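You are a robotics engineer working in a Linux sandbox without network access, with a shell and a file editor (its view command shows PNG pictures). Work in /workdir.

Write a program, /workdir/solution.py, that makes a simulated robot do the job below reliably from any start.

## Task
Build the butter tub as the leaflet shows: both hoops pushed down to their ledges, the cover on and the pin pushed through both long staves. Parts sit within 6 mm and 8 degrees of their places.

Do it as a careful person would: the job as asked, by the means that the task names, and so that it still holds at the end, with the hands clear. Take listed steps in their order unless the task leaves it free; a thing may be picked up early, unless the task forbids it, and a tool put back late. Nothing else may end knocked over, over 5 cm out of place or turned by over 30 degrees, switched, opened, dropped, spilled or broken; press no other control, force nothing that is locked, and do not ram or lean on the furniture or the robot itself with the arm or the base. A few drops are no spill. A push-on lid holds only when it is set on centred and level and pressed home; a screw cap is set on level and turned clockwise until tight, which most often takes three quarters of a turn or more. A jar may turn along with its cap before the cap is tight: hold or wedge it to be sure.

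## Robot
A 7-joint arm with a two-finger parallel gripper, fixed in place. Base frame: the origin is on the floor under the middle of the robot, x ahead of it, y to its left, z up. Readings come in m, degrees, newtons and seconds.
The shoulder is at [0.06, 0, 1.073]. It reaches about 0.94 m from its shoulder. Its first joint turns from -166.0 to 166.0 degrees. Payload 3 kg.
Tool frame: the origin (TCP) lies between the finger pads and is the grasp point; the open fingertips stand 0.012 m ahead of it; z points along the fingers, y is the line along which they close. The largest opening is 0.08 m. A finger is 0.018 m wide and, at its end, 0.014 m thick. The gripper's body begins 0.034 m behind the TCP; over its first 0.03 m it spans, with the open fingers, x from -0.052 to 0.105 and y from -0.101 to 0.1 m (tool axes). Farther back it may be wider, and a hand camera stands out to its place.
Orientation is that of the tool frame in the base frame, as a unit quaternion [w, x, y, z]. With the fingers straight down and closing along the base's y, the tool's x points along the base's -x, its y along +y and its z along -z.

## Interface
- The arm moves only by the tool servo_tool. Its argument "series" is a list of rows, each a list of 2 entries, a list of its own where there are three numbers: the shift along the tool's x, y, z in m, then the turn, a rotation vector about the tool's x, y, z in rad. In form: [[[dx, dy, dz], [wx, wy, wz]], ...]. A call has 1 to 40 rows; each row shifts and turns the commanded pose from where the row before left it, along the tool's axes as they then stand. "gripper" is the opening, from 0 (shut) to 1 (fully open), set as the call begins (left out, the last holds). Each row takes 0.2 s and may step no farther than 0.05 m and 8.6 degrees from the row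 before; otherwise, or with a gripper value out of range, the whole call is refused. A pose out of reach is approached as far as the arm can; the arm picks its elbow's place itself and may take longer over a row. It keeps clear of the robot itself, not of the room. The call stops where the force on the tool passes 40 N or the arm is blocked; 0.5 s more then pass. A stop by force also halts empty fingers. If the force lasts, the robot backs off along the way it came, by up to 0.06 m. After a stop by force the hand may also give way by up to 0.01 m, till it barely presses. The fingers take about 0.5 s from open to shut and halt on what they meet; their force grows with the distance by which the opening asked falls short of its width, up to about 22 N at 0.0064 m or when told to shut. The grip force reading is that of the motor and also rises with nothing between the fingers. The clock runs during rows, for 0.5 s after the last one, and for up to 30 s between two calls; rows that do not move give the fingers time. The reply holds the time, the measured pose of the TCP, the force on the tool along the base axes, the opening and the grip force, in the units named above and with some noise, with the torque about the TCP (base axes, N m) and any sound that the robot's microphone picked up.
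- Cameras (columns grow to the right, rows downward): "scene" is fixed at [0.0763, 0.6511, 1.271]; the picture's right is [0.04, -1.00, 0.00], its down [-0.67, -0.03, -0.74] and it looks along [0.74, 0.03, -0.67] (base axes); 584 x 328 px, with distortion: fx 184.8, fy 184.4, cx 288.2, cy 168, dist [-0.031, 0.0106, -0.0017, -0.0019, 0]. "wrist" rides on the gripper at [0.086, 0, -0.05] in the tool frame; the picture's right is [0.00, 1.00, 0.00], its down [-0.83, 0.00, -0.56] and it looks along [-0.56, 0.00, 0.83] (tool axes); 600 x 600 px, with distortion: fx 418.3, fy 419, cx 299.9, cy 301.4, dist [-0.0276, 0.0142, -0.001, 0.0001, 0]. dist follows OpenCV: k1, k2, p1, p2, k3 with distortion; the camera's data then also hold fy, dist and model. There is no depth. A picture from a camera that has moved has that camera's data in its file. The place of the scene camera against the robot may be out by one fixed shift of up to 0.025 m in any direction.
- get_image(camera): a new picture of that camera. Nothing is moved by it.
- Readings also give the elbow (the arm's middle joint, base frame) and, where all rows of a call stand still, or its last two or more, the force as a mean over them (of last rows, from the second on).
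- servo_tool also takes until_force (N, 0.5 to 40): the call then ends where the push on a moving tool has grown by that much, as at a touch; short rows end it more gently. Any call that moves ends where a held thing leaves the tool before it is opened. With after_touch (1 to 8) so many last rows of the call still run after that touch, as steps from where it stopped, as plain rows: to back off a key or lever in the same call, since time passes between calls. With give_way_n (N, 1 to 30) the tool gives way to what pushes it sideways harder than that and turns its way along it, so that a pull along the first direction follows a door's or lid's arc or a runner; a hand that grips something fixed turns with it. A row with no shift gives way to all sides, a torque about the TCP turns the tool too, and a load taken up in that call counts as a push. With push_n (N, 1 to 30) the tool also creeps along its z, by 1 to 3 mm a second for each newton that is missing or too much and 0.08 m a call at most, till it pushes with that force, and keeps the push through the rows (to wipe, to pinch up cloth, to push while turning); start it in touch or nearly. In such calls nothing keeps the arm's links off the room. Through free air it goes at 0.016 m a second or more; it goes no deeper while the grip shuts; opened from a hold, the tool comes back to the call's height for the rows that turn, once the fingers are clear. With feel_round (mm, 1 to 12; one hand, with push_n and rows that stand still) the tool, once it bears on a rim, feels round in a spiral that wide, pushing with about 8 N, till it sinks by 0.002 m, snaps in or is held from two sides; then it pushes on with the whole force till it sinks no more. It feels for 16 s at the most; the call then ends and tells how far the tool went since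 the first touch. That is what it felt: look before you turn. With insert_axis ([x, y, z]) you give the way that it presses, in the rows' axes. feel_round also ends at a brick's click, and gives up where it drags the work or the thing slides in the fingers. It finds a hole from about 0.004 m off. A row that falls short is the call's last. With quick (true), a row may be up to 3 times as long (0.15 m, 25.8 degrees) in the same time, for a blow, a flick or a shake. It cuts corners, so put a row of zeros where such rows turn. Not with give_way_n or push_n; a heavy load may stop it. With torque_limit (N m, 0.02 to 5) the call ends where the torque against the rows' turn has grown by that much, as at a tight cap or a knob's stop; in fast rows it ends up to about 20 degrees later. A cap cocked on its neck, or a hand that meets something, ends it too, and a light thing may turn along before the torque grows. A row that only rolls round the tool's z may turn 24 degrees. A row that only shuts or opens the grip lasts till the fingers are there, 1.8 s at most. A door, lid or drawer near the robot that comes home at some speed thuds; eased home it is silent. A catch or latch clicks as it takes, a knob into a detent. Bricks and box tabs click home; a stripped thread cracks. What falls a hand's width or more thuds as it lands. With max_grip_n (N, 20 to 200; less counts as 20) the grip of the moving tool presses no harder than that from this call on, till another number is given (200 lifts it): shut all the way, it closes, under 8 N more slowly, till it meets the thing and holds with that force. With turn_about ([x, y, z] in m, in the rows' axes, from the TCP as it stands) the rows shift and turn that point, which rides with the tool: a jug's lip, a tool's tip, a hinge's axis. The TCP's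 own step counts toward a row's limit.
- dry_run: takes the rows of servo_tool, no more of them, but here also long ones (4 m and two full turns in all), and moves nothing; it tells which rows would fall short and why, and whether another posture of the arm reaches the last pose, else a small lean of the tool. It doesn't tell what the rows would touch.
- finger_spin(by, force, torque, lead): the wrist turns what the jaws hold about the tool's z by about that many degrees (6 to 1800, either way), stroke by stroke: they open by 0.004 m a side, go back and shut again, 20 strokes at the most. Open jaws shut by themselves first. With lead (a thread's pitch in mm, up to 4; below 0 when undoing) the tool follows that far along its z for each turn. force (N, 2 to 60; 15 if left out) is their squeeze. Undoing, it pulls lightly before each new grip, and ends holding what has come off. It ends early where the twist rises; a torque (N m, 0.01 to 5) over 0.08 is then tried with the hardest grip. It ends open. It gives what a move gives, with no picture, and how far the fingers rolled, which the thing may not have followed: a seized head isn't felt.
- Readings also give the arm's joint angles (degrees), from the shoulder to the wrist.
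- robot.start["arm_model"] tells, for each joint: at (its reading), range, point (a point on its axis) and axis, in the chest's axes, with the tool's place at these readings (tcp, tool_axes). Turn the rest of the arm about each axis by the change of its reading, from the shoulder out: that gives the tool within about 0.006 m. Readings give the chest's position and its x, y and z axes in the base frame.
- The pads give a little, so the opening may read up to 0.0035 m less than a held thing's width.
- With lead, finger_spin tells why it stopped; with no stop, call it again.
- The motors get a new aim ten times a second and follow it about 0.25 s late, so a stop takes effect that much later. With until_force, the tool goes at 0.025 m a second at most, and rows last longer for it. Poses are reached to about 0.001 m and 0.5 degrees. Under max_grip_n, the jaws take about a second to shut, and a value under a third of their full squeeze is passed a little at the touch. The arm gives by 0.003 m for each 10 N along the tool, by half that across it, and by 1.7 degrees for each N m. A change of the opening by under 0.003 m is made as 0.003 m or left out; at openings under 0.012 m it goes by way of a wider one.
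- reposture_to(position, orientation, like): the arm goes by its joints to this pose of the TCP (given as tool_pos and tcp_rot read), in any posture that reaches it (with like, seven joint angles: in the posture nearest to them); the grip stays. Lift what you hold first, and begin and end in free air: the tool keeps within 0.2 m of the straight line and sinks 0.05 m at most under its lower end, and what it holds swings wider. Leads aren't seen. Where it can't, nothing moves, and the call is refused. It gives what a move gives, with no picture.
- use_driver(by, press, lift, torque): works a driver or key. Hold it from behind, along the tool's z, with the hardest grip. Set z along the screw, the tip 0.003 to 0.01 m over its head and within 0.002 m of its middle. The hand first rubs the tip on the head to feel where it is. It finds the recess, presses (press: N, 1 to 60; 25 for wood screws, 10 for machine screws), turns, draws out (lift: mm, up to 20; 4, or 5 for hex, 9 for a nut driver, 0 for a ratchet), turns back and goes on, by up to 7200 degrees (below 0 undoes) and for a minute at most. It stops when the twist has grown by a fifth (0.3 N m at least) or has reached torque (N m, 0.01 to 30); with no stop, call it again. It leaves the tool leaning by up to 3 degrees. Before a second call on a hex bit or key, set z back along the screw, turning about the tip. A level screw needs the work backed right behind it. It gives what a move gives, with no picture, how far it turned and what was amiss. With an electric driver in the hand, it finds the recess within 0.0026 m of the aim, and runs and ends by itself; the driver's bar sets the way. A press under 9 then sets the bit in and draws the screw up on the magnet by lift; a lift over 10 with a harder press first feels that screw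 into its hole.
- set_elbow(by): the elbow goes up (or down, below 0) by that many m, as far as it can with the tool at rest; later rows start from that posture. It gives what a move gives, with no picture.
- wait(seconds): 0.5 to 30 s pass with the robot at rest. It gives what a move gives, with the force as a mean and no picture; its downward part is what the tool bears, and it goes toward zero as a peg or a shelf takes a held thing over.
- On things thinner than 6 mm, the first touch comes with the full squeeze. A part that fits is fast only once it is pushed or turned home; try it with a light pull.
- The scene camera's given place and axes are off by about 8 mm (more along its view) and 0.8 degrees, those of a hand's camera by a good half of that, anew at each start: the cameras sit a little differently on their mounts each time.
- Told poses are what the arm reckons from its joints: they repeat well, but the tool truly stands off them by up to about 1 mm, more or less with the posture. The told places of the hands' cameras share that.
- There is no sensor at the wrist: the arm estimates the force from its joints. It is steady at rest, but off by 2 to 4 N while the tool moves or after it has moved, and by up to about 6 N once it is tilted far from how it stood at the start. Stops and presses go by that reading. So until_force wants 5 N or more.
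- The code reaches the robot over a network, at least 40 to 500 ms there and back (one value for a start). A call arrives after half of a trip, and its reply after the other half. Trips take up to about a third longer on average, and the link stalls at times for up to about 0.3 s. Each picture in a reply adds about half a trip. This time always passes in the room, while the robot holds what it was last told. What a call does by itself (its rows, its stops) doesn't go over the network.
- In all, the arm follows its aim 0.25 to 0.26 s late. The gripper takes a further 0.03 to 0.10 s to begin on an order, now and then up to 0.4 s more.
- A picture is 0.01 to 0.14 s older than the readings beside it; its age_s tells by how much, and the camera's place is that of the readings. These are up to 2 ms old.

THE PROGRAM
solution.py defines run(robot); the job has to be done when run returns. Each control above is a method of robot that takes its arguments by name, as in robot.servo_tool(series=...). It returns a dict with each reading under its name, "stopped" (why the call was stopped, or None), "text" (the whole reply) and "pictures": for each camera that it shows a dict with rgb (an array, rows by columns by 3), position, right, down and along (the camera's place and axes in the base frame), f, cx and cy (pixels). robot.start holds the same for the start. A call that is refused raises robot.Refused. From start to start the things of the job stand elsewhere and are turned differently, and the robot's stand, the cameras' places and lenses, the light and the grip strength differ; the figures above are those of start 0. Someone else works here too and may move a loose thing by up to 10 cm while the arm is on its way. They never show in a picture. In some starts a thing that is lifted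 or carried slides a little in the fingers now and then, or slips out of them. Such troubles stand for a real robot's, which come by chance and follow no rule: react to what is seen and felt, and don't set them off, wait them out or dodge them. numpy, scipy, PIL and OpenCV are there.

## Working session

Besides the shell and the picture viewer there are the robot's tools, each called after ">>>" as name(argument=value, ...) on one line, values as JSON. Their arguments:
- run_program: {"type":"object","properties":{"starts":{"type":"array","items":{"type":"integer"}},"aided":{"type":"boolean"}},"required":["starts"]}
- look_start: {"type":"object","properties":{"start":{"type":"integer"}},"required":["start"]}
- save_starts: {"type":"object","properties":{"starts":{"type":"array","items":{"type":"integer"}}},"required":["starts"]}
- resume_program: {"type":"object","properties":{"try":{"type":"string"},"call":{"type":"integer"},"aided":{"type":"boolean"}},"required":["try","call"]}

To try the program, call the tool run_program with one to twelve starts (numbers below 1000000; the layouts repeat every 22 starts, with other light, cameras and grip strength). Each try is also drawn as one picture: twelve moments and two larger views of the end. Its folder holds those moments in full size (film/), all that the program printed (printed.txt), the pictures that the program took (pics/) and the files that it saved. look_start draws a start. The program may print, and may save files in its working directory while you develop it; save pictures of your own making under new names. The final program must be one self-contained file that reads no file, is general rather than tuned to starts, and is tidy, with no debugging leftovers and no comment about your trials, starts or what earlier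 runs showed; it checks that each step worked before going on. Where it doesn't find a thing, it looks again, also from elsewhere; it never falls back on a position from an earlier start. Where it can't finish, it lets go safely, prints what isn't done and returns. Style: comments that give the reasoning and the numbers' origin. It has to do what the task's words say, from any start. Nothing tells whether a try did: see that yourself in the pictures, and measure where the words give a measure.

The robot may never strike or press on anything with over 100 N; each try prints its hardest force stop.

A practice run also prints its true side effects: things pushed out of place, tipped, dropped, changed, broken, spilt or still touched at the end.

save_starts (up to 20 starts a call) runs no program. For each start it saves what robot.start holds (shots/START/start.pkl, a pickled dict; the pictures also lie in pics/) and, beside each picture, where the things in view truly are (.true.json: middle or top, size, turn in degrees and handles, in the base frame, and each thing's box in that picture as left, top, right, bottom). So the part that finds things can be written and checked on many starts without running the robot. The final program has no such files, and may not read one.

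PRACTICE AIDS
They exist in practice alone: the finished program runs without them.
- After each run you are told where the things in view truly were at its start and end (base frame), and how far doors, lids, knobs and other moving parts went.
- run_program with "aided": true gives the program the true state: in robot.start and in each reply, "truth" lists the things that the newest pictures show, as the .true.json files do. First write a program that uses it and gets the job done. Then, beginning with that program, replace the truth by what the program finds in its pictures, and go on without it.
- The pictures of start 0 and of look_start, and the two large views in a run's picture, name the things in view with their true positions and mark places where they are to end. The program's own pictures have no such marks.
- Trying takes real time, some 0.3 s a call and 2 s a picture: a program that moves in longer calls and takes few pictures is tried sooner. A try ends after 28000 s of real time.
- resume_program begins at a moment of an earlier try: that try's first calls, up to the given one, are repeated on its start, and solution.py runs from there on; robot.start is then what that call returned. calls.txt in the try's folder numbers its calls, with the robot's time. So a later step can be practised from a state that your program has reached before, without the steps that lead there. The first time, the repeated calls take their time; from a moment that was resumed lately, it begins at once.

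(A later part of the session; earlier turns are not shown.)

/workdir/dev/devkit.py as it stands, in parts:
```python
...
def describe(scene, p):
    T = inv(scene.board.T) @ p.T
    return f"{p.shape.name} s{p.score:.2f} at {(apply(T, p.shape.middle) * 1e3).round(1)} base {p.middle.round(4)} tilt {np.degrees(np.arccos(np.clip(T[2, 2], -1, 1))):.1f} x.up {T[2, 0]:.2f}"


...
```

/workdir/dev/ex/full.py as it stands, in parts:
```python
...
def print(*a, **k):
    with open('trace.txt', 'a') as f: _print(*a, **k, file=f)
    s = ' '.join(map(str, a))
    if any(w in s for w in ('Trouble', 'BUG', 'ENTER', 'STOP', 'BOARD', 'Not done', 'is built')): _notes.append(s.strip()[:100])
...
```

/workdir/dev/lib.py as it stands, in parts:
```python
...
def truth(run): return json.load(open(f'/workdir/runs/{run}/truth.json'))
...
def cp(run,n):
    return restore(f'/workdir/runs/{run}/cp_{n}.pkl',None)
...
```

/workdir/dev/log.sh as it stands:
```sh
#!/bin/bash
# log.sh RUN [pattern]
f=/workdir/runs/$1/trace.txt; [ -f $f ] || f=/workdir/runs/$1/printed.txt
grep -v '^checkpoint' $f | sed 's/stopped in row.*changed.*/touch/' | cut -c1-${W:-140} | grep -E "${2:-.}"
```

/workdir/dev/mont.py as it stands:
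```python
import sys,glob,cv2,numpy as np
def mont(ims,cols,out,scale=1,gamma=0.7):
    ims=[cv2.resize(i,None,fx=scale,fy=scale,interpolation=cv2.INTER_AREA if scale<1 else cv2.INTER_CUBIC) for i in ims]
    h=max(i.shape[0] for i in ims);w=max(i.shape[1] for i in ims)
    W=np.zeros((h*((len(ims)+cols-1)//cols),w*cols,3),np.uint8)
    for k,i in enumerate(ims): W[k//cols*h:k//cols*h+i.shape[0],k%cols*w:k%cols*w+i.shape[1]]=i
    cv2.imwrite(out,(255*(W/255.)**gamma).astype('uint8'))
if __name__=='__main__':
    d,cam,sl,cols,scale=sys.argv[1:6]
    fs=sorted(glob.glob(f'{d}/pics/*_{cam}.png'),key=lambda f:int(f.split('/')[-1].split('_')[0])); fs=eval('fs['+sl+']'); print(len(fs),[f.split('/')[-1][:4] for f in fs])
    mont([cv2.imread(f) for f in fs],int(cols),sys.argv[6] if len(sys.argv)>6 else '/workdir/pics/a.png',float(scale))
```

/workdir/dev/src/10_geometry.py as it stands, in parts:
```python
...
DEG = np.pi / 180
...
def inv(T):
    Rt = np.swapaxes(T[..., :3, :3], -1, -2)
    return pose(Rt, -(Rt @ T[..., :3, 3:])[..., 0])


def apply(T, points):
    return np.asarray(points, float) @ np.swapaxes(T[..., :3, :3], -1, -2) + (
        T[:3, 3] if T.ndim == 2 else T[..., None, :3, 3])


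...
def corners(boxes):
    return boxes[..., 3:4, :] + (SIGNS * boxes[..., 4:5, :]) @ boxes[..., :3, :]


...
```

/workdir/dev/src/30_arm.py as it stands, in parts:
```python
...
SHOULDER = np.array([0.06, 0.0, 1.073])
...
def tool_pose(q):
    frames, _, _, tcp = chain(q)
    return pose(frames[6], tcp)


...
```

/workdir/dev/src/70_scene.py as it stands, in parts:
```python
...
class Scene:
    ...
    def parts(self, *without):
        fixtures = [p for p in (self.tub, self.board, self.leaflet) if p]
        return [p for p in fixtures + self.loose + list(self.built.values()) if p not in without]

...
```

View /workdir/pics/a.png

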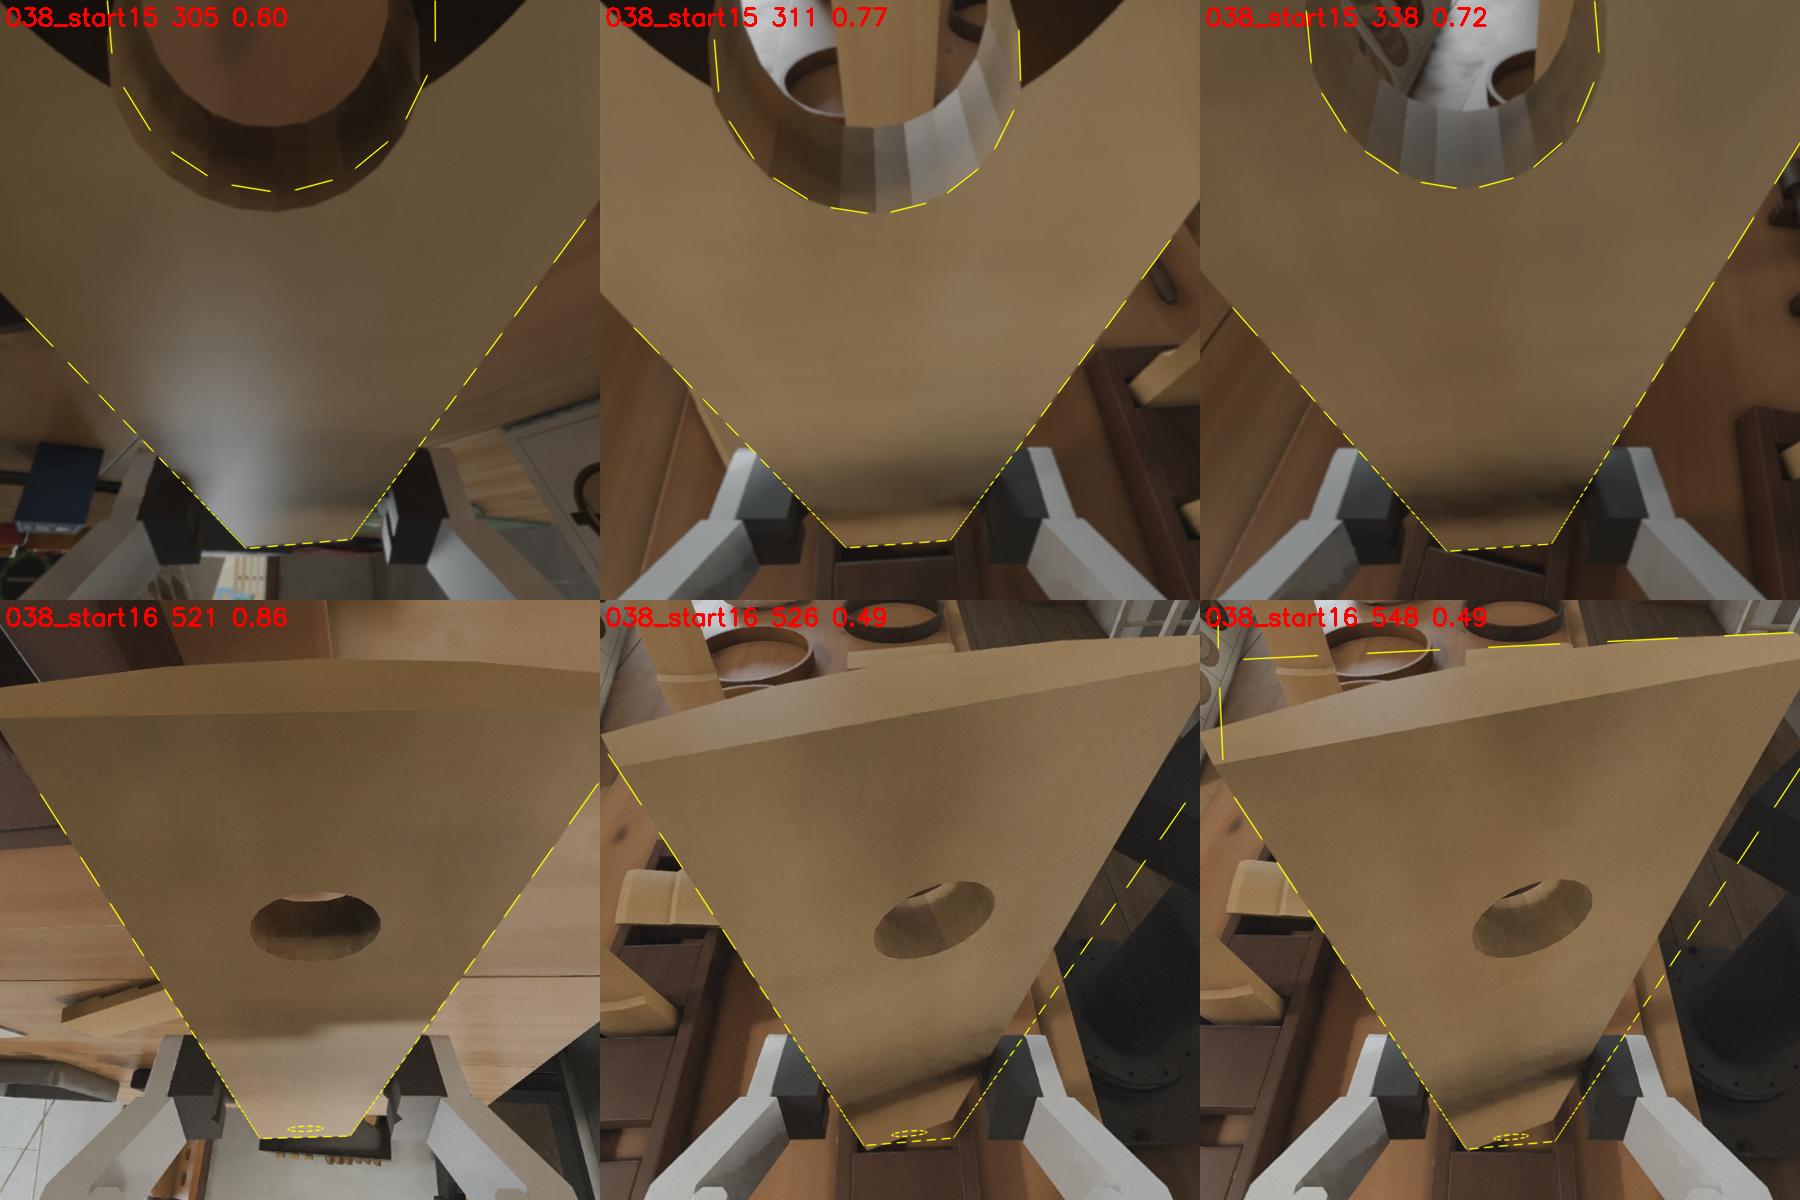

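```bash
cd /workdir/dev; W=170 ./log.sh 038_start12 | sed -n '/^\[729/,/^\[784/p'; echo ......; W=170 ./log.sh 038_start12 | sed -n '/MOVE cover/,$p' | grep -v 'TUB doubt'
```

```text
[729 t1328 c85] Trouble: seen closely, the short stave cannot be taken as planned
[729 t1328 c87] MOVE short stave (-233,98,6) up [-1.   -0.07 -0.07] -> None (215,-175,6) c3.9
   update short stave True s0.73 2 [ 0. -0. -0.] [-0.  0. -0.]
  take w42 at [-0. -1. 17.] way [0.9  0.06 0.42] down -0.93 shallow
   glance [-0.1  0.1  0.4]
   held s0.75   [741 t1348 c88] in hand gap 40.7 True [-0.5 -0.1  0. ] [-0.2 -0.2 -0.6]
   held s0.69   [747 t1362 c88] in hand gap 40.7 True [ 0.  -0.1 -1.3] [-0.  -0.2 -0.4]
  [748 t1366 c88] STOP servo_tool [-1.1 -1.6  2.1] stopped in row 15: the force on the tool passed its limit at 40 N (the readings are from after the stop); the commanded
   feel short 5.5 F [-1.1 -1.6  2.1] stopped in row 15: the force on the tool passed it
[750 t1371 c89] MOVE short stave (214,-175,7) up [-1.    0.   -0.09] -> None (-320,5,62) c2.2
   update short stave True s0.63 2 [ 3.2 -0.7 -0. ] [-0.  -1.3  4.6]
[758 t1384 c89] Trouble: seen closely, the short stave cannot be taken as planned
[758 t1384 c91] MOVE short stave (214,-175,6) up [-0.99  0.08 -0.07] -> None (215,-175,6) c3.6
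   update short stave True s0.63 2 [ 0. -0. -0.] [-0. -0.  0.]
  take w42 at [ 0.  0. 20.] way [0.98 0.   0.21] down -0.99 shallow
   glance [-0.1 -0.2  0.5]
   held s0.69   [771 t1409 c91] in hand gap 40.9 True [-0.4 -1.2  1. ] [-1.  -0.2 -0.4]
   held s0.69   [774 t1412 c92] in hand gap 40.9 True [ 0.  -0.2 -0. ] [0. 0. 0.]
[777 t1422 c92] MOVE short stave (215,-175,5) up [-1.    0.   -0.08] -> None (-375,5,63) c2.6
   update short stave True s0.66 2 [ 0.9  1.8 -0.4] [ 0.3 -1.1 -3.8]
[784 t1434 c93] Trouble: seen closely, the short stave cannot be taken as planned
......
[1119 t2084 c112] MOVE cover (334,87,15) up [-0.02  0.01  1.  ] -> cover (1,0,138) c0.3
   update cover True s0.71 2 [-0.5 -0.6  0.8] [-0.3 -1.3 -0.4]
  take w16 at [-3.  0. 33.] way [ 0.26  0.   -0.97] down -0.96 
   glance [-0.2 -0.   0.2]
   held s0.44   [1136 t2111 c113] in hand gap 15.6 True [-0.7  1.   0.4] [0.1 0.1 0. ]
   held s0.64   [1140 t2120 c113] in hand gap 15.6 True [-0.2 -0.7 -0.4] [-0.1 -0.1  0.1]
   tub True s0.41 [ 0.  -0.1 -0. ] [-0.  0.  0.]
   held s0.59   [1143 t2125 c114] in hand gap 15.6 True [ 0.2 -0.3  0.1] [-0.  0. -0.]
   tub True s0.50 [-0.2  0.   0. ] [-0. -0. -0.]
   held s0.51   [1146 t2130 c114] in hand gap 15.6 True [0.1 0.2 0.1] [ 0.  -0.2 -0.2]
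   tub True s0.45 [0.2 0.1 0. ] [0.  0.  0.1]
   held s0.51   [1149 t2136 c115] in hand gap 15.6 True [-0.4  0.5 -0.2] [ 0.   0.2 -0.1]
   tub True s0.36 [-0.2  0.5 -0. ] [-0.  -0.  -0.1]
   feel short 7.4 F [0.9 0.9 2.8] touch
   held s0.47   [1152 t2141 c115] in hand gap 15.6 True [ 0.1 -0.8  0.1] [ 0.1 -0.2 -0.1]
   tub True s0.42 [ 0.2 -0.7 -0. ] [-0. -0. -0.]
   tub True s0.53 [ 0.1  0.2 -0. ] [-0.  -0.   0.3]
   tub True s0.56 [-0.  0. -0.] [-0.  0.  0.]
   update cover True s0.63 3 [-0.2  0.1 -0.3] [-0.   0.   0.2]
   tub True s0.48 [ 0.4 -0.3 -0. ] [ 0.   0.  -0.1]
   tub True s0.50 [-0. -0. -0.] [-0.  0. -0.]
[1173 t2174 c117] MOVE pin (113,-116,8) up [-1.   -0.09  0.03] -> pin (5,-0,163) c0.5
   update pin True s0.80 2 [ 0.3 -0.7  0.4] [-0.1 -0.2  1.1]
  take w20 at [ -7.   0. 165.] way [ 0.79  0.   -0.62] down -0.81 
   glance [0. 0. 0.]
   held s0.82   [1195 t2212 c117] in hand gap 18.6 True [1.3 0.6 0.2] [ 0.2 -0.1 -0. ]
   held s0.85   [1200 t2220 c118] in hand gap 18.6 True [ 1.1  0.1 -0. ] [ 0.  -0.4 -0. ]
   tub True s0.81 [-0.2  0.3  0. ] [-0. -0.  0.]
   held s0.82   [1203 t2225 c118] in hand gap 18.6 True [ 0.1 -0.6  0.2] [-0.1 -0.2  0. ]
   tub True s0.76 [ 0.  -0.1 -0. ] [-0. -0.  0.]
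   held s0.84   [1206 t2229 c118] in hand gap 18.6 True [-0.3  0.1  0.1] [-0.   0.3 -0. ]
   tub True s0.66 [0.1 0.  0. ] [-0. -0.  0.]
   held s0.78   [1209 t2234 c118] in hand gap 18.6 True [ 0.   0.4 -0.1] [-0.  0. -0.]
   tub True s0.59 [-0.1  0.3  0. ] [-0. -0.  0.]
   feel short 1.6 F [ 0.  -3.8  2. ] None
   held s0.66   [1212 t2240 c118] in hand gap 18.6 True [ 4.7 -0.2  0.2] [ 0.1 -2.3 -0. ]
   tub True s0.46 [-0.1 -0.1  0. ] [-0. -0.  0.]
   held s0.66   [1215 t2244 c118] in hand gap 18.6 True [-5.6 -0.  -0.4] [-0.1  1.7 -0. ]
   tub True s0.27 [-1.5  0.2  0. ] [ 0. -0.  0.]
   feel short 1.8 F [-1.7 -1.4  3.6] None
  [1216 t2253 c118] ENTER FAILED
   held s0.84   [1219 t2255 c119] in hand gap 18.6 True [ 1.2 -0.5  0.1] [-0.1 -0.2  0. ]
   tub True s0.29 [-0.7  0.2  0. ] [0. 0. 0.]
   held s0.76   [1222 t2260 c119] in hand gap 18.6 True [ 0.6  0.3 -0. ] [0.1 0.3 0. ]
   tub False s0.47 [0. 0. 0.] [0. 0. 0.]
  [1223 t2263 c119] ENTER FAILED
   held s0.83   [1226 t2265 c119] in hand gap 18.6 True [-0.4  0.4  0.2] [0.  0.2 0. ]
   tub True s0.31 [-0.6  0.8  0. ] [0. 0. 0.]
   held s0.80   [1229 t2270 c119] in hand gap 18.6 True [ 0.6 -0.2 -0.2] [-0.  -0.1  0. ]
   tub False s0.44 [0. 0. 0.] [0. 0. 0.]
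  [1230 t2273 c119] ENTER FAILED
   held s0.83   [1233 t2275 c119] in hand gap 18.6 True [-0.5  0.1  0.1] [-0.   0.1 -0. ]
   tub True s0.31 [-0.2  0.2  0. ] [-0. -0.  0.]
   held s0.79   [1236 t2280 c119] in hand gap 18.6 True [-0.1 -0.2  0.1] [0. 0. 0.]
   tub True s0.39 [ 1.1 -1.3 -0. ] [0. 0. 0.]
   held s0.80   [1239 t2284 c119] in hand gap 18.6 True [ 0.1 -0.  -0.1] [-0.   0.1 -0. ]
   tub True s0.34 [-1.1 -0.4 -0. ] [-0.  0. -0.]
   held s0.78   [1242 t2289 c119] in hand gap 18.6 True [ 0.7 -0.2 -0.2] [-0.  -0.4  0. ]
   tub False s0.44 [0. 0. 0.] [0. 0. 0.]
  [1243 t2294 c119] ENTER FAILED
   held s0.84   [1246 t2297 c119] in hand gap 18.6 True [0.3 0.3 0.1] [-0.   0.1 -0. ]
   tub False s0.61 [0. 0. 0.] [0. 0. 0.]
[1246 t2297 c120] Trouble: the tub is not where it was
   held s0.90   [1249 t2302 c120] in hand gap 18.6 True [-0.9 -0.4  0.2] [ 0.1 -0.3 -0. ]
   feel short 4.3 F [-0.9 -0.6  4.7] touch
   tub True s0.32 [-24.8  -0.6   0. ] [0.  0.  0.3]
   tub True s0.40 [-0.  0. -0.] [ 0.  0. -0.]
   update cover True s0.65 3 [-3.   1.5 -0.2] [-0.1  0.4 -1.4]
   tub True s0.37 [0.1 0.  0. ] [ 0.   0.  -0.2]
   tub True s0.42 [-0.1 -0.   0. ] [ 0.  0. -0.]
[1271 t2345 c124] MOVE pin (190,-124,8) up [-1.    0.01  0.03] -> pin (-23,-0,163) c0.6
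   update pin True s0.86 2 [ 1.3 -0.6 -0.2] [-0.2 -0.3  1.3]
  take w20 at [ -7.   0. 165.] way [ 0.79  0.   -0.62] down -0.81 
   glance [ 0.3 -0.2 -0.4]
   held s0.82   [1291 t2381 c124] in hand gap 18.6 True [-0.9 -0.6  0.5] [-0.3  0.2 -0. ]
   held s0.78   [1294 t2386 c124] in hand gap 18.6 True [ 2.1  0.8 -0.8] [ 0.1 -1.5 -0. ]
   held s0.77   [1297 t2389 c124] in hand gap 18.6 True [-0.5 -0.3 -0.1] [-0.1  0.2 -0. ]
   tub True s0.59 [-0.2  0.6  0. ] [ 0.  0. -0.]
   held s0.75   [1300 t2393 c124] in hand gap 18.6 True [ 1.  -0.1 -0. ] [ 0.  -0.4 -0. ]
   tub True s0.63 [ 0.  -0.3 -0. ] [ 0.  0. -0.]
   held s0.72   [1303 t2397 c124] in hand gap 18.6 True [-1.   0.3  0.1] [0.  0.4 0. ]
   tub True s0.62 [0.1 0.  0. ] [ 0.  0. -0.]
   held s0.71   [1306 t2402 c125] in hand gap 18.6 True [-0.7  0.   0.2] [0.1 0.2 0. ]
   tub True s0.53 [-0.1 -0.1 -0. ] [0. 0. 0.]
   held s0.62   [1309 t2408 c125] in hand gap 18.6 True [-1.4 -0.  -0.1] [-0.   0.7 -0. ]
   tub True s0.44 [ 0.1 -0.1  0. ] [0. 0. 0.]
   held s0.54   [1312 t2413 c125] in hand gap 18.6 True [-13.5  -0.5   1.1] [-0.1  5.3 -0. ]
   tub True s0.27 [-1.4 -0.6 -0. ] [0. 0. 0.]
  [1313 t2421 c126] ENTER FAILED
   held s0.76   [1316 t2424 c126] in hand gap 18.6 True [14.2  0.6  0.4] [ 0.1 -4.8 -0. ]
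   held s0.75   [1319 t2427 c126] in hand gap 18.6 True [0.5 0.3 0.1] [ 0.  -0.2 -0. ]
   tub True s0.44 [2.6 0.7 0. ] [-0.  0. -0.]
   held s0.71   [1322 t2432 c126] in hand gap 18.6 True [ 0.2 -0.5 -0.1] [-0.  0. -0.]
   tub True s0.46 [-0.1 -0.2 -0. ] [-0.  0.  0.]
   held s0.72   [1325 t2435 c126] in hand gap 18.6 True [0.3 0.2 0.3] [ 0.  -0.1 -0. ]
   tub True s0.42 [ 0.1 -0.1 -0. ] [-0.  0. -0.]
   feel short 1.6 F [-0.7 -2.6  2.4] None
   held s0.70   [1328 t2440 c126] in hand gap 18.6 True [-0.6  0.2 -0.6] [-0. -0.  0.]
   tub True s0.32 [-0.5  0.2  0. ] [-0.  0.  0.]
   held s0.68   [1331 t2446 c126] in hand gap 18.6 True [ 5.3 -0.1  0.9] [ 0.1 -2.3 -0. ]
   tub True s0.30 [-0.2  0.4  0. ] [-0. -0.  0.]
  [1332 t2454 c127] ENTER FAILED
   held s0.77   [1335 t2456 c127] in hand gap 18.6 True [-5.8 -0.2 -0.8] [0.  2.1 0. ]
   held s0.73   [1338 t2460 c127] in hand gap 18.6 True [-0.2  0.4  0.5] [0.  0.5 0. ]
   tub True s0.53 [-1.   0.2  0. ] [-0.  0. -0.]
   held s0.73   [1341 t2464 c127] in hand gap 18.6 True [ 1.  -0.4  0.1] [-0.1 -0.2  0. ]
   tub True s0.57 [ 0.8 -0.6 -0. ] [ 0.  0. -0.]
   held s0.72   [1344 t2468 c127] in hand gap 18.6 True [ 0.2 -0.2  0.1] [-0.  -0.2  0. ]
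   tub True s0.38 [-1.   0.4  0. ] [ 0.  0. -0.]
   feel short 1.5 F [ 0.8 -1.3  3.8] None
   held s0.71   [1347 t2474 c127] in hand gap 18.6 True [-0.6  0.  -0.3] [0.1 0.2 0. ]
   tub True s0.35 [-0.6 -0.4 -0. ] [-0. -0.  0.]
   held s0.61   [1350 t2480 c127] in hand gap 18.6 True [-2.8 -0.1 -0. ] [-0.1  0.6 -0. ]
   tub True s0.29 [-0.1 -0.  -0. ] [ 0. -0. -0.]
   held s0.59   [1353 t2484 c128] in hand gap 18.6 True [0.4 0.4 0.4] [0.1 0.3 0. ]
   tub True s0.29 [ 0.8 -0.1 -0. ] [-0.  0.  0.]
   held s0.58   [1356 t2489 c128] in hand gap 18.6 True [ 1. -0.  0.] [-0.  -0.3  0. ]
   tub True s0.26 [-0.2  0.2  0. ] [0. 0. 0.]
   held s0.55   [1359 t2493 c129] in hand gap 18.6 True [-0.1 -0.2 -0.2] [-0.1  0.1 -0. ]
   tub True s0.29 [ 0.5 -0.3 -0. ] [-0.  0.  0.]
   tub True s0.30 [-0.3  0.1 -0. ] [ 0.   0.  -0.1]
   tub True s0.32 [-0.2  0.3  0. ] [ 0.  0. -0.]
   update cover True s0.56 3 [ 0.3 -0.3  0.1] [ 0.1 -0.3  0.6]
   update pin True s0.63 3 [ 1.1 -0.3 -0. ] [-0.1 -0.2 -0.2]
The tub is built.
```

```bash
cd /workdir/dev; W=190 ./log.sh 038_start17 'MOVE|Trouble|ENTER|STOP|BOARD|BUG|take|in hand' | head -150
```

```text
[94 t111 c41] MOVE short stave (-100,-48,7) up [-1.   -0.06 -0.07] -> slide 0 (-100,-163,6) cinf
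[115 t173 c42] MOVE long stave (-354,-101,44) up [1.   0.03 0.08] -> 0 (64,-0,95) c0.8
  take w38 at [  5.   0. 122.] way [-0.98  0.   -0.17] down -0.99 
   held s0.79   [133 t197 c43] in hand gap 37.5 True [ 0.4 -0.4 -0.1] [-0.2 -0.2 -0.4]
   held s0.80   [138 t208 c43] in hand gap 37.5 True [-0.4 -0.2  0.3] [ 0.1 -0.1  0.4]
[152 t231 c44] MOVE long stave (-452,88,5) up [ 1.    0.   -0.08] -> 5 (-64,1,95) c1.3
  take w38 at [ 11.   0. 122.] way [-1.  0. -0.] down -1.00 
   held s0.72   [169 t256 c45] in hand gap 37.2 True [-0.3  1.  -0.1] [0.4 0.2 0.7]
   held s0.61   [174 t264 c45] in hand gap 37.2 True [ 0.7  0.8 -0.8] [-0.   0.1  0. ]
[186 t284 c48] MOVE short stave (-149,-124,29) up [ 1. -0.  0.] -> None (-210,5,62) c2.3
  take w40 at [15.  0. 77.] way [-0.98  0.   -0.17] down -0.99 
  [203 t309 c48] STOP servo_tool [ 0.3 -0.9 -1.7] stopped in row 3: the held thing left the tool; the commanded pose is now the measured one
[230 t340 c51] Trouble: the short stave slipped out of the fingers
[230 t340 c52] MOVE short stave (-151,-128,29) up [ 1.    0.01 -0.  ] -> None (-210,5,62) c2.2
  take w40 at [15.  0. 77.] way [-0.98  0.   -0.17] down -0.99 
   held s0.79   [247 t368 c53] in hand gap 39.1 True [ 0.7  1.1 -0.4] [-0.1 -0.1  0.3]
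   held s0.61   [253 t376 c53] in hand gap 39.1 True [-1.6 -0.3 -0.2] [0.  2.2 0.3]
   held s0.62   [256 t378 c53] in hand gap 39.1 True [ 0.7 -0.1  0.1] [-0.  -0.1  0. ]
[259 t386 c54] MOVE short stave (-210,5,63) up [-0. -0.  1.] -> 1 (52,39,68) c1.5
  take w8 at [  4.   4. 121.] way [ 0.   -0.1  -0.99] down -0.99 
   held s0.67   [278 t409 c54] in hand gap 7.1 True [0.1 0.  0.2] [-0.1  0.1 -1.7]
   held s0.69   [282 t416 c54] in hand gap 7.1 True [-1.8 -0.2  0.1] [0.1 0.2 0. ]
[294 t435 c56] MOVE short stave (-374,-131,29) up [ 1.    0.02 -0.  ] -> None (-210,5,62) c2.0
  take w38 at [  8.   0. 108.] way [-1.  0. -0.] down -1.00 
   held s0.80   [311 t458 c57] in hand gap 37.2 True [ 0.1 -0.6 -1.1] [-0.8  0.3 -1. ]
   held s0.58   [316 t465 c57] in hand gap 36.9 True [-2.6  1.4 -0.3] [ 0.5  1.4 -3.5]
   held s0.63   [319 t467 c57] in hand gap 36.9 True [ 0.7 -0.5 -0.1] [-0.2  0.2 -1.9]
[322 t475 c57] MOVE short stave (-210,5,63) up [-0.  0.  1.] -> 4 (-51,40,68) c1.5
  take w8 at [  4.  -4. 121.] way [ 0.    0.1  -0.99] down -0.99 
  [336 t494 c58] STOP servo_tool [-0.1 -0.3 -1.3] stopped in row 4: the held thing left the tool; the commanded pose is now the measured one
[364 t527 c60] Trouble: the short stave slipped out of the fingers
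[364 t527 c60] MOVE short stave (-209,5,63) up [-0. -0.  1.] -> 4 (-51,40,68) c1.5
  take w8 at [  4.  -4. 121.] way [ 0.    0.1  -0.99] down -0.99 
   held s0.59   [382 t552 c61] in hand gap 7.1 True [-0.2  2.2  0.8] [0.5 0.4 0.7]
   held s0.69   [385 t555 c61] in hand gap 7.1 True [-0.7 -2.9  0.1] [-2.7  0.3  0.4]
   held s0.66   [388 t557 c61] in hand gap 7.1 True [-0.5 -1.2 -1.4] [-1.5  0.1  0.1]
[400 t578 c63] MOVE short stave (-274,-93,25) up [0.94 0.05 0.33] -> None (-375,-135,62) c1.7
  take w42 at [17.  0. 43.] way [-0.87  0.   -0.5 ] down -0.98 
   held s0.77   [418 t603 c63] in hand gap 41.2 True [ 0.   0.2 -0.1] [ 0.1 -0.  -0.1]
   held s0.55   [421 t608 c64] in hand gap 41.2 True [ 0.7 -0.  -0.4] [ 0.2  0.  -0. ]
[424 t616 c64] MOVE short stave (-374,-135,62) up [-0.  0.  1.] -> 2 (19,61,68) c0.5
  take w8 at [  4.   0. 111.] way [ 0.  0. -1.] down -1.00 
   held s0.75   [442 t638 c65] in hand gap 7.4 True [-0.  -0.1 -0.1] [-0.1 -0.  -0.4]
   held s0.66   [446 t644 c65] in hand gap 7.4 True [-0.4 -0.1 -0.1] [-0.3 -0.  -0.1]
[458 t664 c67] MOVE short stave (-100,-163,7) up [-1.   -0.06 -0.07] -> None (-155,-135,62) c3.2
  take w38 at [ -4.  -0. 108.] way [ 1.    0.05 -0.  ] down -1.00 shallow
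   held s0.92   [477 t690 c67] in hand gap 36.9 True [-0.8  0.3 -0.3] [ 0.5  0.  -1.3]
   held s0.85   [482 t697 c68] in hand gap 36.6 True [ 0.   0.3 -0.8] [-0.1 -0.3 -0.2]
[485 t704 c68] MOVE short stave (-155,-136,63) up [ 0. -0.  1.] -> 3 (-20,61,68) c0.5
  take w8 at [  4.   0. 111.] way [ 0.  0. -1.] down -1.00 
   held s0.74   [502 t725 c68] in hand gap 7.4 True [-1.   0.   0.7] [-0.3  0.1  0.7]
   held s0.65   [508 t737 c69] in hand gap 7.4 True [ 0.3  0.7 -0.2] [-0.2  0.1 -0.5]
[520 t758 c70] MOVE short stave (-457,9,0) up [-0.98  0.1  -0.16] -> None (-375,-135,62) c2.5
  take w40 at [-3.  0. 69.] way [ 0.98  0.   -0.17] down -0.94 shallow
   held s0.78   [538 t781 c70] in hand gap 38.7 True [ 0.4 -0.4 -0.4] [ 0.4 -0.1 -0.3]
   held s0.75   [542 t787 c70] in hand gap 38.7 True [-0.8  0.1 -0.5] [-0.   0.1  0.1]
[545 t795 c71] MOVE short stave (-375,-135,63) up [0. 0. 1.] -> 6 (-53,-37,68) c1.9
  take w8 at [  4.   8. 121.] way [ 0.  0. -1.] down -1.00 
   held s0.72   [563 t816 c71] in hand gap 7.1 True [-0.4 -0.3 -0. ] [-0.  -0.1 -1.8]
   held s0.68   [568 t827 c71] in hand gap 7.1 True [ 0.   1.  -0.3] [ 2.   0.6 -0.4]
   held s0.63   [571 t829 c72] in hand gap 7.1 True [-0.5 -0.2  0.1] [ 0.1  0.1 -0. ]
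[586 t855 c73] MOVE short stave (-463,-143,-2) up [-1.    0.06  0.02] -> None (-375,-135,62) c2.8
  take w38 at [ -7.   0. 110.] way [ 0.98  0.   -0.17] down -0.99 shallow
  [600 t875 c73] STOP servo_tool [1.2 0.2 6.4] stopped in row 1: the force on the tool passed its limit at 40 N (the readings are from after the stop); the commanded pose is now the measured
   held s0.75   [604 t879 c74] in hand gap 38.1 True [63.3  0.3 16. ] [ -0.5 -33.3   2.4]
[604 t879 c74] Trouble: the short stave has slid to the ends of the fingers
   held s0.71   [607 t883 c74] in hand gap 38.1 True [ 9.7 -1.1 -1.1] [-0.6 -5.   0.3]
   held s0.69   [610 t885 c74] in hand gap 38.1 True [-0.9  0.2  0. ] [0.  0.3 0.1]
[622 t904 c75] MOVE short stave (-375,-135,61) up [0. 0. 1.] -> 9 (51,-39,68) c1.5
  take w8 at [  4.  -4. 121.] way [ 0.    0.1  -0.99] down -0.99 
   held s0.71   [639 t928 c75] in hand gap 7.1 True [-1.  -0.3  1.1] [-0.4  0.3  0.7]
   held s0.64   [643 t934 c75] in hand gap 7.1 True [-0.6 -1.9 -1.4] [-3.6  0.5  0.8]
   held s0.69   [646 t936 c76] in hand gap 7.1 True [-0.2  0.   0. ] [-0.1  0.   0.1]
[658 t956 c77] MOVE short stave (-300,72,6) up [ 1.    0.01 -0.01] -> None (365,-150,7) c3.2
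  take w42 at [21.  0. 35.] way [-0.91  0.    0.42] down -0.91 shallow
  [675 t981 c78] STOP servo_tool [ 0.4 -2.6  1. ] stopped in row 3: the held thing left the tool; the commanded pose is now the measured one
[702 t1016 c79] Trouble: the short stave slipped out of the fingers
[702 t1016 c80] MOVE short stave (-292,86,7) up [ 1.   -0.01 -0.  ] -> None (-375,-135,62) c2.1
  take w40 at [17.  0. 69.] way [-0.98  0.   -0.17] down -0.98 shallow
   held s0.80   [719 t1038 c80] in hand gap 39.1 True [ 0.2  0.5 -1.1] [0.4 0.2 0.5]
   held s0.65   [724 t1046 c80] in hand gap 39.1 True [ 0.6  0.3 -0.8] [ 0.1 -0.  -0.1]
[727 t1054 c81] MOVE short stave (-375,-134,63) up [-0.  0.  1.] -> 7 (-21,-60,68) c0.5
  take w8 at [  4.   0. 111.] way [ 0.  0. -1.] down -1.00 
   held s0.73   [744 t1075 c81] in hand gap 7.7 True [ 0.  -0.4  0. ] [-0.  -0.3 -0.3]
   held s0.71   [749 t1086 c81] in hand gap 7.7 True [-0.4 -0.4 -0.2] [-0.1  0.2 -0.2]
[761 t1107 c82] MOVE short stave (-367,141,-4) up [1.   0.01 0.  ] -> slide 0 (-358,164,-3) cinf
   BOARD moved [-0.7 -4.1  0. ] [ 0.  -0.  -0.6]
   BOARD moved [ 0.1  3.4 -0. ] [-0.   0.   0.4]
[781 t1134 c83] MOVE short stave (-359,163,-3) up [1.   0.01 0.  ] -> None (-320,-135,62) c3.5
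  take w40 at [17. -1. 85.] way [-1.    0.09 -0.  ] down -1.00 shallow
  [792 t1150 c84] STOP servo_tool [ 1.5 -0.8  0. ] stopped in row 3: the held thing left the tool; the commanded pose is now the measured one
[821 t1185 c85] Trouble: the short stave slipped out of the fingers
[821 t1185 c86] MOVE short stave (-359,171,-3) up [ 1.    0.01 -0.  ] -> None (365,-150,7) c3.1
  take w42 at [18.  0. 38.] way [-0.98  0.    0.21] down -0.98 
   held s0.72   [839 t1214 c86] in hand gap 41.2 True [0.6 0.1 0.2] [ 0.1 -0.2  0.8]
   held s0.91   [844 t1224 c87] in hand gap 40.6 True [ 3.2 -2.1 -1.4] [-0.9 -2.2  5.4]
   held s0.90   [848 t1228 c87] in hand gap 40.6 True [-0.   0.1  0.2] [ 0.1  0.  -0.1]
[851 t1238 c87] MOVE short stave (365,-151,9) up [ 1.  0. -0.] -> None (-320,-135,62) c2.0
  take w42 at [19.  0. 49.] way [-0.69  0.   -0.72] down -0.70 
   held s0.81   [869 t1261 c88] in hand gap 40.9 True [ 0.5 -1.1  0. ] [-0.2 -0.5 -0.1]
   held s0.74   [875 t1272 c88] in hand gap 40.9 True [0.8 0.7 0.2] [ 0.1  0.2 -0.5]
   BOARD moved [ 1.8  1.8 -0. ] [-0.   0.   0.3]
[878 t1280 c89] MOVE short stave (-322,-135,63) up [-0.  0.  1.] -> 8 (15,-66,68) c0.5
  take w8 at [  4.   0. 111.] way [ 0.  0. -1.] down -1.00 
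   held s0.74   [896 t1305 c89] in hand gap 7.4 True [ 0.6  0.1 -0.2] [ 0.1 -0.   0.1]
   held s0.75   [899 t1310 c89] in hand gap 7.4 True [-0.6 -0.8  0.2] [-0.1  0.  -0.1]
[899 t1310 c89] Trouble: the tub is not where it was
   held s0.69   [902 t1315 c90] in hand gap 7.4 True [0.  2.9 0. ] [0.8 0.1 0.2]
   held s0.70   [905 t1317 c90] in hand gap 7.4 True [ 0.6 -0.6 -0.4] [-0.  -0.   0.2]
   BOARD moved [-2.2 -0.6 -0. ] [0. 0. 0.]
[917 t1333 c92] MOVE short stave (-153,-135,63) up [ 0. -0.  1.] -> 8 (18,-61,68) c0.5
  take w8 at [  4.   0. 111.] way [ 0.  0. -1.] down -1.00 
   held s0.67   [938 t1365 c92] in hand gap 7.4 True [ 0.9  3.  -0.2] [1.2 0.2 0.4]
   held s0.72   [941 t1370 c93] in hand gap 7.4 True [ 0.2 -3.6  0.6] [-1.4 -0.2 -0. ]
   held s0.75   [944 t1372 c93] in hand gap 7.4 True [-0.1 -0.1 -0. ] [0.  0.1 0. ]
[963 t1407 c93] MOVE light hoop (195,71,8) up [ 0.01 -0.    1.  ] -> light hoop (1,-0,133) c0.3
  take w5 at [69.  0. 21.] way [ 0.  0. -1.] down -1.00 
   held s0.81   [982 t1430 c94] in hand gap 4.3 True [-0.1 -0.1  0.2] [-0.  0.  0.]
   held s0.79   [987 t1436 c94] in hand gap 4.3 True [-0.1  0.6 -0.6] [0.  0.1 0. ]
   held s0.76   [990 t1440 c94] in hand gap 4.3 True [ 0.2 -0.1  0.3] [-0. -0.  0.]
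   held s0.72   [993 t1444 c94] in hand gap 4.3 True [-0.3  0.1 -0.2] [0.1 0.2 0. ]
[1037 t1529 c98] MOVE dark hoop (245,-138,8) up [-0. -0.  1.] -> dark hoop (0,-0,133) c0.3
  take w5 at [66.  0. 21.] way [ 0.  0. -1.] down -1.00 
   held s0.67   [1056 t1558 c99] in hand gap 3.7 True [ 0.2  0.5 -0.2] [ 0.1 -0.1 -0.1]
   held s0.81   [1060 t1563 c99] in hand gap 3.7 True [-0.3  0.   0.1] [-0.1 -0.   0. ]
   held s0.72   [1063 t1567 c99] in hand gap 3.7 True [ 0.3 -0.7  0.4] [-0.3  0.3  0. ]
   held s0.72   [1066 t1572 c99] in hand gap 3.7 True [-0.1  0.3 -0.1] [ 0.1 -0.1  0. ]
[1110 t1648 c101] MOVE cover (434,-10,15) up [ 0.15 -0.13  0.98] -> cover (0,-1,138) c0.1
  take w16 at [ 0.  0. 32.] way [ 0.  0. -1.] down -0.98 
   held s0.61   [1127 t1669 c101] in hand gap 15.8 True [-0.5 -0.3  0.2] [-0.1 -0.1  0.1]
   held s0.69   [1131 t1674 c102] in hand gap 15.8 True [ 0.2  0.2 -0. ] [-0.  0.  0.]
   held s0.70   [1134 t1678 c102] in hand gap 15.8 True [-0.1 -0.1  0.3] [-0.  0.  0.]
   held s0.64   [1137 t1682 c102] in hand gap 15.8 True [-0.1  0.1 -0. ] [-0. -0.  0.]
   held s0.71   [1140 t1687 c102] in hand gap 15.8 True [-0.2  0.2  0. ] [-0.   0.  -0.2]
   held s0.47   [1143 t1690 c103] in hand gap 15.8 True [-0.2  0.1  0.1] [ 0.1  0.5 -0.3]
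[1163 t1715 c105] MOVE pin (53,-137,8) up [-1.    0.08  0.03] -> None (215,-75,8) c3.5
  take w10 at [-9.  0. 55.] way [ 1.  0. -0.] down -1.00 shallow
   held s0.81   [1184 t1745 c105] in hand gap 9.0 True [ 0.2 -0.9  0.1] [-0.2  0.3 -0. ]
   held s0.85   [1187 t1748 c106] in hand gap 9.0 True [-0.2 -0.2  0. ] [0.2 0.  0. ]
[1201 t1768 c106] MOVE pin (215,-74,7) up [-1.    0.    0.04] -> pin (4,-1,163) c1.1
  take w20 at [ -7.   0. 160.] way [ 1.  0. -0.] down -1.00 shallow
   held s0.74   [1221 t1801 c107] in hand gap 18.6 True [-4.  -0.6 -1.2] [-0.4  0.8 -0. ]
   held s0.73   [1227 t1812 c107] in hand gap 18.6 True [ 0.8  0.2 -0.9] [ 0.  -0.3 -0. ]
   held s0.74   [1230 t1815 c107] in hand gap 18.6 True [-0.2 -0.1  0.2] [0.  0.1 0. ]
   held s0.76   [1233 t1818 c107] in hand gap 18.6 True [-0.2  0.1  0.2] [0.  0.1 0. ]
   held s0.75   [1236 t1822 c107] in hand gap 18.6 True [ 0.1  0.5 -0.1] [ 0.  -0.1 -0. ]
   held s0.55   [1239 t1827 c108] in hand gap 18.6 True [-0.3 -0.5 -0.3] [-0.   0.1 -0. ]
   held s0.58   [1242 t1830 c108] in hand gap 18.6 True [ 2.7  0.5 -4.8] [ 0.1 -1.7 -0. ]
  [1243 t1838 c108] ENTER FAILED
   held s0.68   [1246 t1839 c108] in hand gap 18.6 True [-2.4  0.2  4.9] [0.  1.6 0. ]
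```

```bash
cd /workdir/dev; cat > t4.py <<'EOF'
from lib import *
job=cp('038_start16',301); sc=job.scene; B=inv(sc.board.T)
print('shoulder',apply(B,SHOULDER)*1e3)
tr=dict(map(json.loads,open('/workdir/runs/038_start16/truth.txt')))
for c,q,g in map(json.loads,open('/workdir/runs/038_start16/q.txt')):
    if c in (269,273,318,323,327,331):
        T=B@tool_pose(np.array(q)*DEG); print(c,(T[:3,3]*1e3).round(),T[:3,2].round(2),np.round(q))
        print('    ',[((apply(B,x['centre'])*1e3).round().tolist(),x['tilt']) for x in tr.get(c,[]) if 'short' in x['name']])
job=cp('038_start15',121); sc=job.scene; B=inv(sc.board.T)
print('shoulder',apply(B,SHOULDER)*1e3)
for p in sc.parts(): print(describe(sc,p))
print((apply(B,corners(sc.leaflet.boxes).reshape(-1,3))*1e3).round().reshape(-1,8,3)[:,[0,7]])
EOF
python t4.py; grep -n "def find_leaflet" -B22 -A28 src/50_finding.py
```

```text
shoulder [   1.9571 -557.8209  342.8867]
269 [-364.  158.   79.] [-0.47 -0.07 -0.88] [  55.   69.   23.   56.    9.   53. -188.]
     [([-324.0, -88.0, 21.0], 75), ([-189.0, -34.0, 26.0], 70), ([165.0, -149.0, 6.0], 94), ([-321.0, 6.0, 62.0], 0), ([-367.0, 154.0, 70.0], 95), ([-433.0, -167.0, 5.0], 102), ([-501.0, -116.0, -3.0], 90), ([-294.0, 103.0, 6.0], 97)]
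273 [-278.   81.  360.] [-0.44  0.04 -0.9 ] [  39.   22.   29.   94.   16.   56. -175.]
     [([-324.0, -88.0, 21.0], 75), ([-189.0, -34.0, 26.0], 70), ([165.0, -149.0, 6.0], 94), ([-321.0, 6.0, 62.0], 0), ([-255.0, 238.0, -4.0], 94), ([-433.0, -167.0, 5.0], 102), ([-501.0, -116.0, -3.0], 90), ([-289.0, 105.0, 5.0], 98)]
318 [-511. -160.   63.] [-0.  0. -1.] [ 97.  40.   0. 104.   0.  36.  64.]
     [([-324.0, -88.0, 21.0], 75), ([-189.0, -34.0, 26.0], 70), ([165.0, -149.0, 6.0], 94), ([-321.0, 6.0, 62.0], 0), ([-255.0, 238.0, -4.0], 94), ([-433.0, -167.0, 5.0], 102), ([-501.0, -116.0, 57.0], 90), ([-289.0, 105.0, 5.0], 98)]
323 [-159. -134.  154.] [ 1. -0. -0.] [ 68.  45.  23. 107. -59. 121. -16.]
     [([-324.0, -88.0, 21.0], 75), ([-189.0, -34.0, 26.0], 70), ([165.0, -149.0, 6.0], 94), ([-321.0, 6.0, 62.0], 0), ([-255.0, 238.0, -4.0], 94), ([-433.0, -167.0, 5.0], 102), ([-153.0, -134.0, 108.0], 0), ([-289.0, 105.0, 5.0], 98)]
327 [-162. -135.  313.] [ 0.99 -0.14 -0.  ] [ 42.  42.  56. 103. -63. 146. -18.]
     [([-324.0, -88.0, 21.0], 75), ([-189.0, -34.0, 26.0], 70), ([165.0, -149.0, 6.0], 94), ([-321.0, 6.0, 62.0], 0), ([-255.0, 238.0, -4.0], 94), ([-433.0, -167.0, 5.0], 102), ([-94.0, -262.0, -594.0], 37), ([-289.0, 105.0, 5.0], 98)]
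shoulder [ -48.2566 -606.8936  343.4563]
tub bottom s0.57 at [-0.2 -0.5 14.2] base [0.5228 0.3947 0.7437] tilt 0.0 x.up -0.00
board s0.54 at [ -0.  -50.    4.8] base [0.488  0.3596 0.7343] tilt 0.0 x.up -0.00
leaflet s0.00 at [188.1 312.1  78.6] base [0.8771 0.4825 0.8081] tilt 30.0 x.up -0.00
light hoop s0.63 at [174.8  24.6   8.4] base [0.6643 0.2887 0.738 ] tilt 0.2 x.up 0.00
dark hoop s0.63 at [ 329.8 -152.3    8.7] base [0.6488 0.054  0.7383] tilt 0.5 x.up -0.01
cover s0.74 at [441.5  27.   13.7] base [0.8545 0.1017 0.7433] tilt 9.7 x.up 0.15
short stave s0.79 at [-124.7   92.2    6.3] base [0.5003 0.5483 0.7358] tilt 94.0 x.up -0.99
short stave s0.79 at [-411.7 -146.5   25.2] base [0.1287 0.5826 0.7547] tilt 60.1 x.up 0.87
short stave s0.71 at [ 176.4 -126.6    6.2] base [0.5585 0.1806 0.7357] tilt 93.9 x.up -0.99
long stave s0.65 at [289.9 -49.5   4.4] base [0.6932 0.1549 0.7339] tilt 92.7 x.up -1.00
short stave s0.68 at [-312.7 -104.3   26.3] base [0.2285 0.5424 0.7559] tilt 70.3 x.up -0.94
short stave s0.76 at [-432.1   45.8   11.5] base [0.2503 0.7329 0.741 ] tilt 83.8 x.up -0.97
short stave s0.67 at [15.2 99.8  6.7] base [0.6047 0.4547 0.7363] tilt 94.7 x.up -0.99
long stave s0.80 at [-439.9   79.4    1.5] base [0.2685 0.7622 0.731 ] tilt 87.8 x.up -0.98
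short stave s0.65 at [-370.3 -111.    26. ] base [0.1831 0.5783 0.7555] tilt 91.0 x.up -1.00
short stave s0.71 at [-436.   -93.1    5.2] base [0.1493 0.6375 0.7347] tilt 97.8 x.up -0.99
pin s0.61 at [ -14.2 -160.7   15.4] base [0.3996 0.2913 0.7449] tilt 88.5 x.up -0.99
[[[-19. 144. -26.]
  [396. 480. 183.]]]
321-            else:
322-                misses += 1
323-                tried += [start] * (attempt > 0)
324-        if len(staves) >= wanted or (attempt and len(staves) == count):
325-            break
326-    return staves
327-
328-
329-def busy_share(stave, views, cover):
330-    """The share of the stave's broad faces on which the views show edges; a true stave's faces are plain."""
331-    y, z = np.meshgrid((-9, -3, 3, 9), [h for h in np.r_[14:46:6, 63:90:6, 106:146:6] if h * MM < stave.shape.height - 0.01])
332-    busy = []
333-    for view in views:
334-        facing = unit(apply(inv(stave.T), view.eye) - stave.shape.middle)[0]
335-        if abs(facing) > 0.55:
336-            x = (facing > 0) * np.where(z < 53, 14, np.where(z < 96, 11, 8))
337-            points = apply(stave.T, np.c_[x.ravel(), y.ravel(), z.ravel()] * MM)
338-            u = view.pixels(points[view.shows(points) & ~hidden(view.eye, points, cover)])
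339-            busy += list(view.lookup(view.gradient[0], u) > 3.5 * view.grain)
340-    return np.mean(busy) if len(busy) >= 20 else 0.0
341-
342-
343:def find_leaflet(lines, board):
344-    """The leaflet's stand as a part with one box: its page is the sloping plane that holds the most line length."""
345-    floor = board.T[2, 3] - BOARD_THICKNESS
346-    lines = lines[(apply(inv(board.T), lines.mean(1))[:, 1] > 0.12) & (lines[..., 2].mean(1) > floor + 0.015)]
347-    length = norm(lines[:, 1] - lines[:, 0], axis=1)
348-    best, most = None, 0.5
349-    for yaw in np.arange(-40, 41, 1.0) * DEG:
350-        for slope in np.arange(14, 47, 2.0) * DEG:
351-            R = board.T[:3, :3] @ rot(2, yaw) @ rot(0, -slope)
352-            depth = lines @ R[:, 1]
353-            on = np.abs(depth[:, 0] - depth[:, 1]) < 4 * MM
354-            near = np.abs(depth[on, 0] - depth[on, :1]) < 3 * MM
355-            if on.any() and (near @ length[on]).max() > most:
356-                most = (near @ length[on]).max()
357-                best = R, lines[on][near[(near @ length[on]).argmax()]].reshape(-1, 3) @ R
358-    if best is None:
359-        return None
360-    R, on = best
361-    # An A3 page, 420 by 297 mm: what has not been seen of its width may lie on either side.
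362-    left, right = on[:, 0].min() / MM, on[:, 0].max() / MM
363-    depth = np.median(on[:, 1])
364-    foot = (floor - R[2, 1] * depth) / R[2, 2] / MM
365-    page = box((min(left, right - 420) - 8, max(right, left + 420) + 8), (depth / MM - 5, depth / MM + 150), (foot - 20, foot + 310))
366-    return Part(Shape("leaflet", [outline(rectangle((0, 10), (0, 10)), 0)], [page], [page]), pose(R))
367-
368-
369-def settle(guess, views, others):
370-    """The stave that a guess comes to, of whichever kind and way of lying fits best; None if the fit is poor."""
371-    near = showing(views, guess.middle, 7)
```

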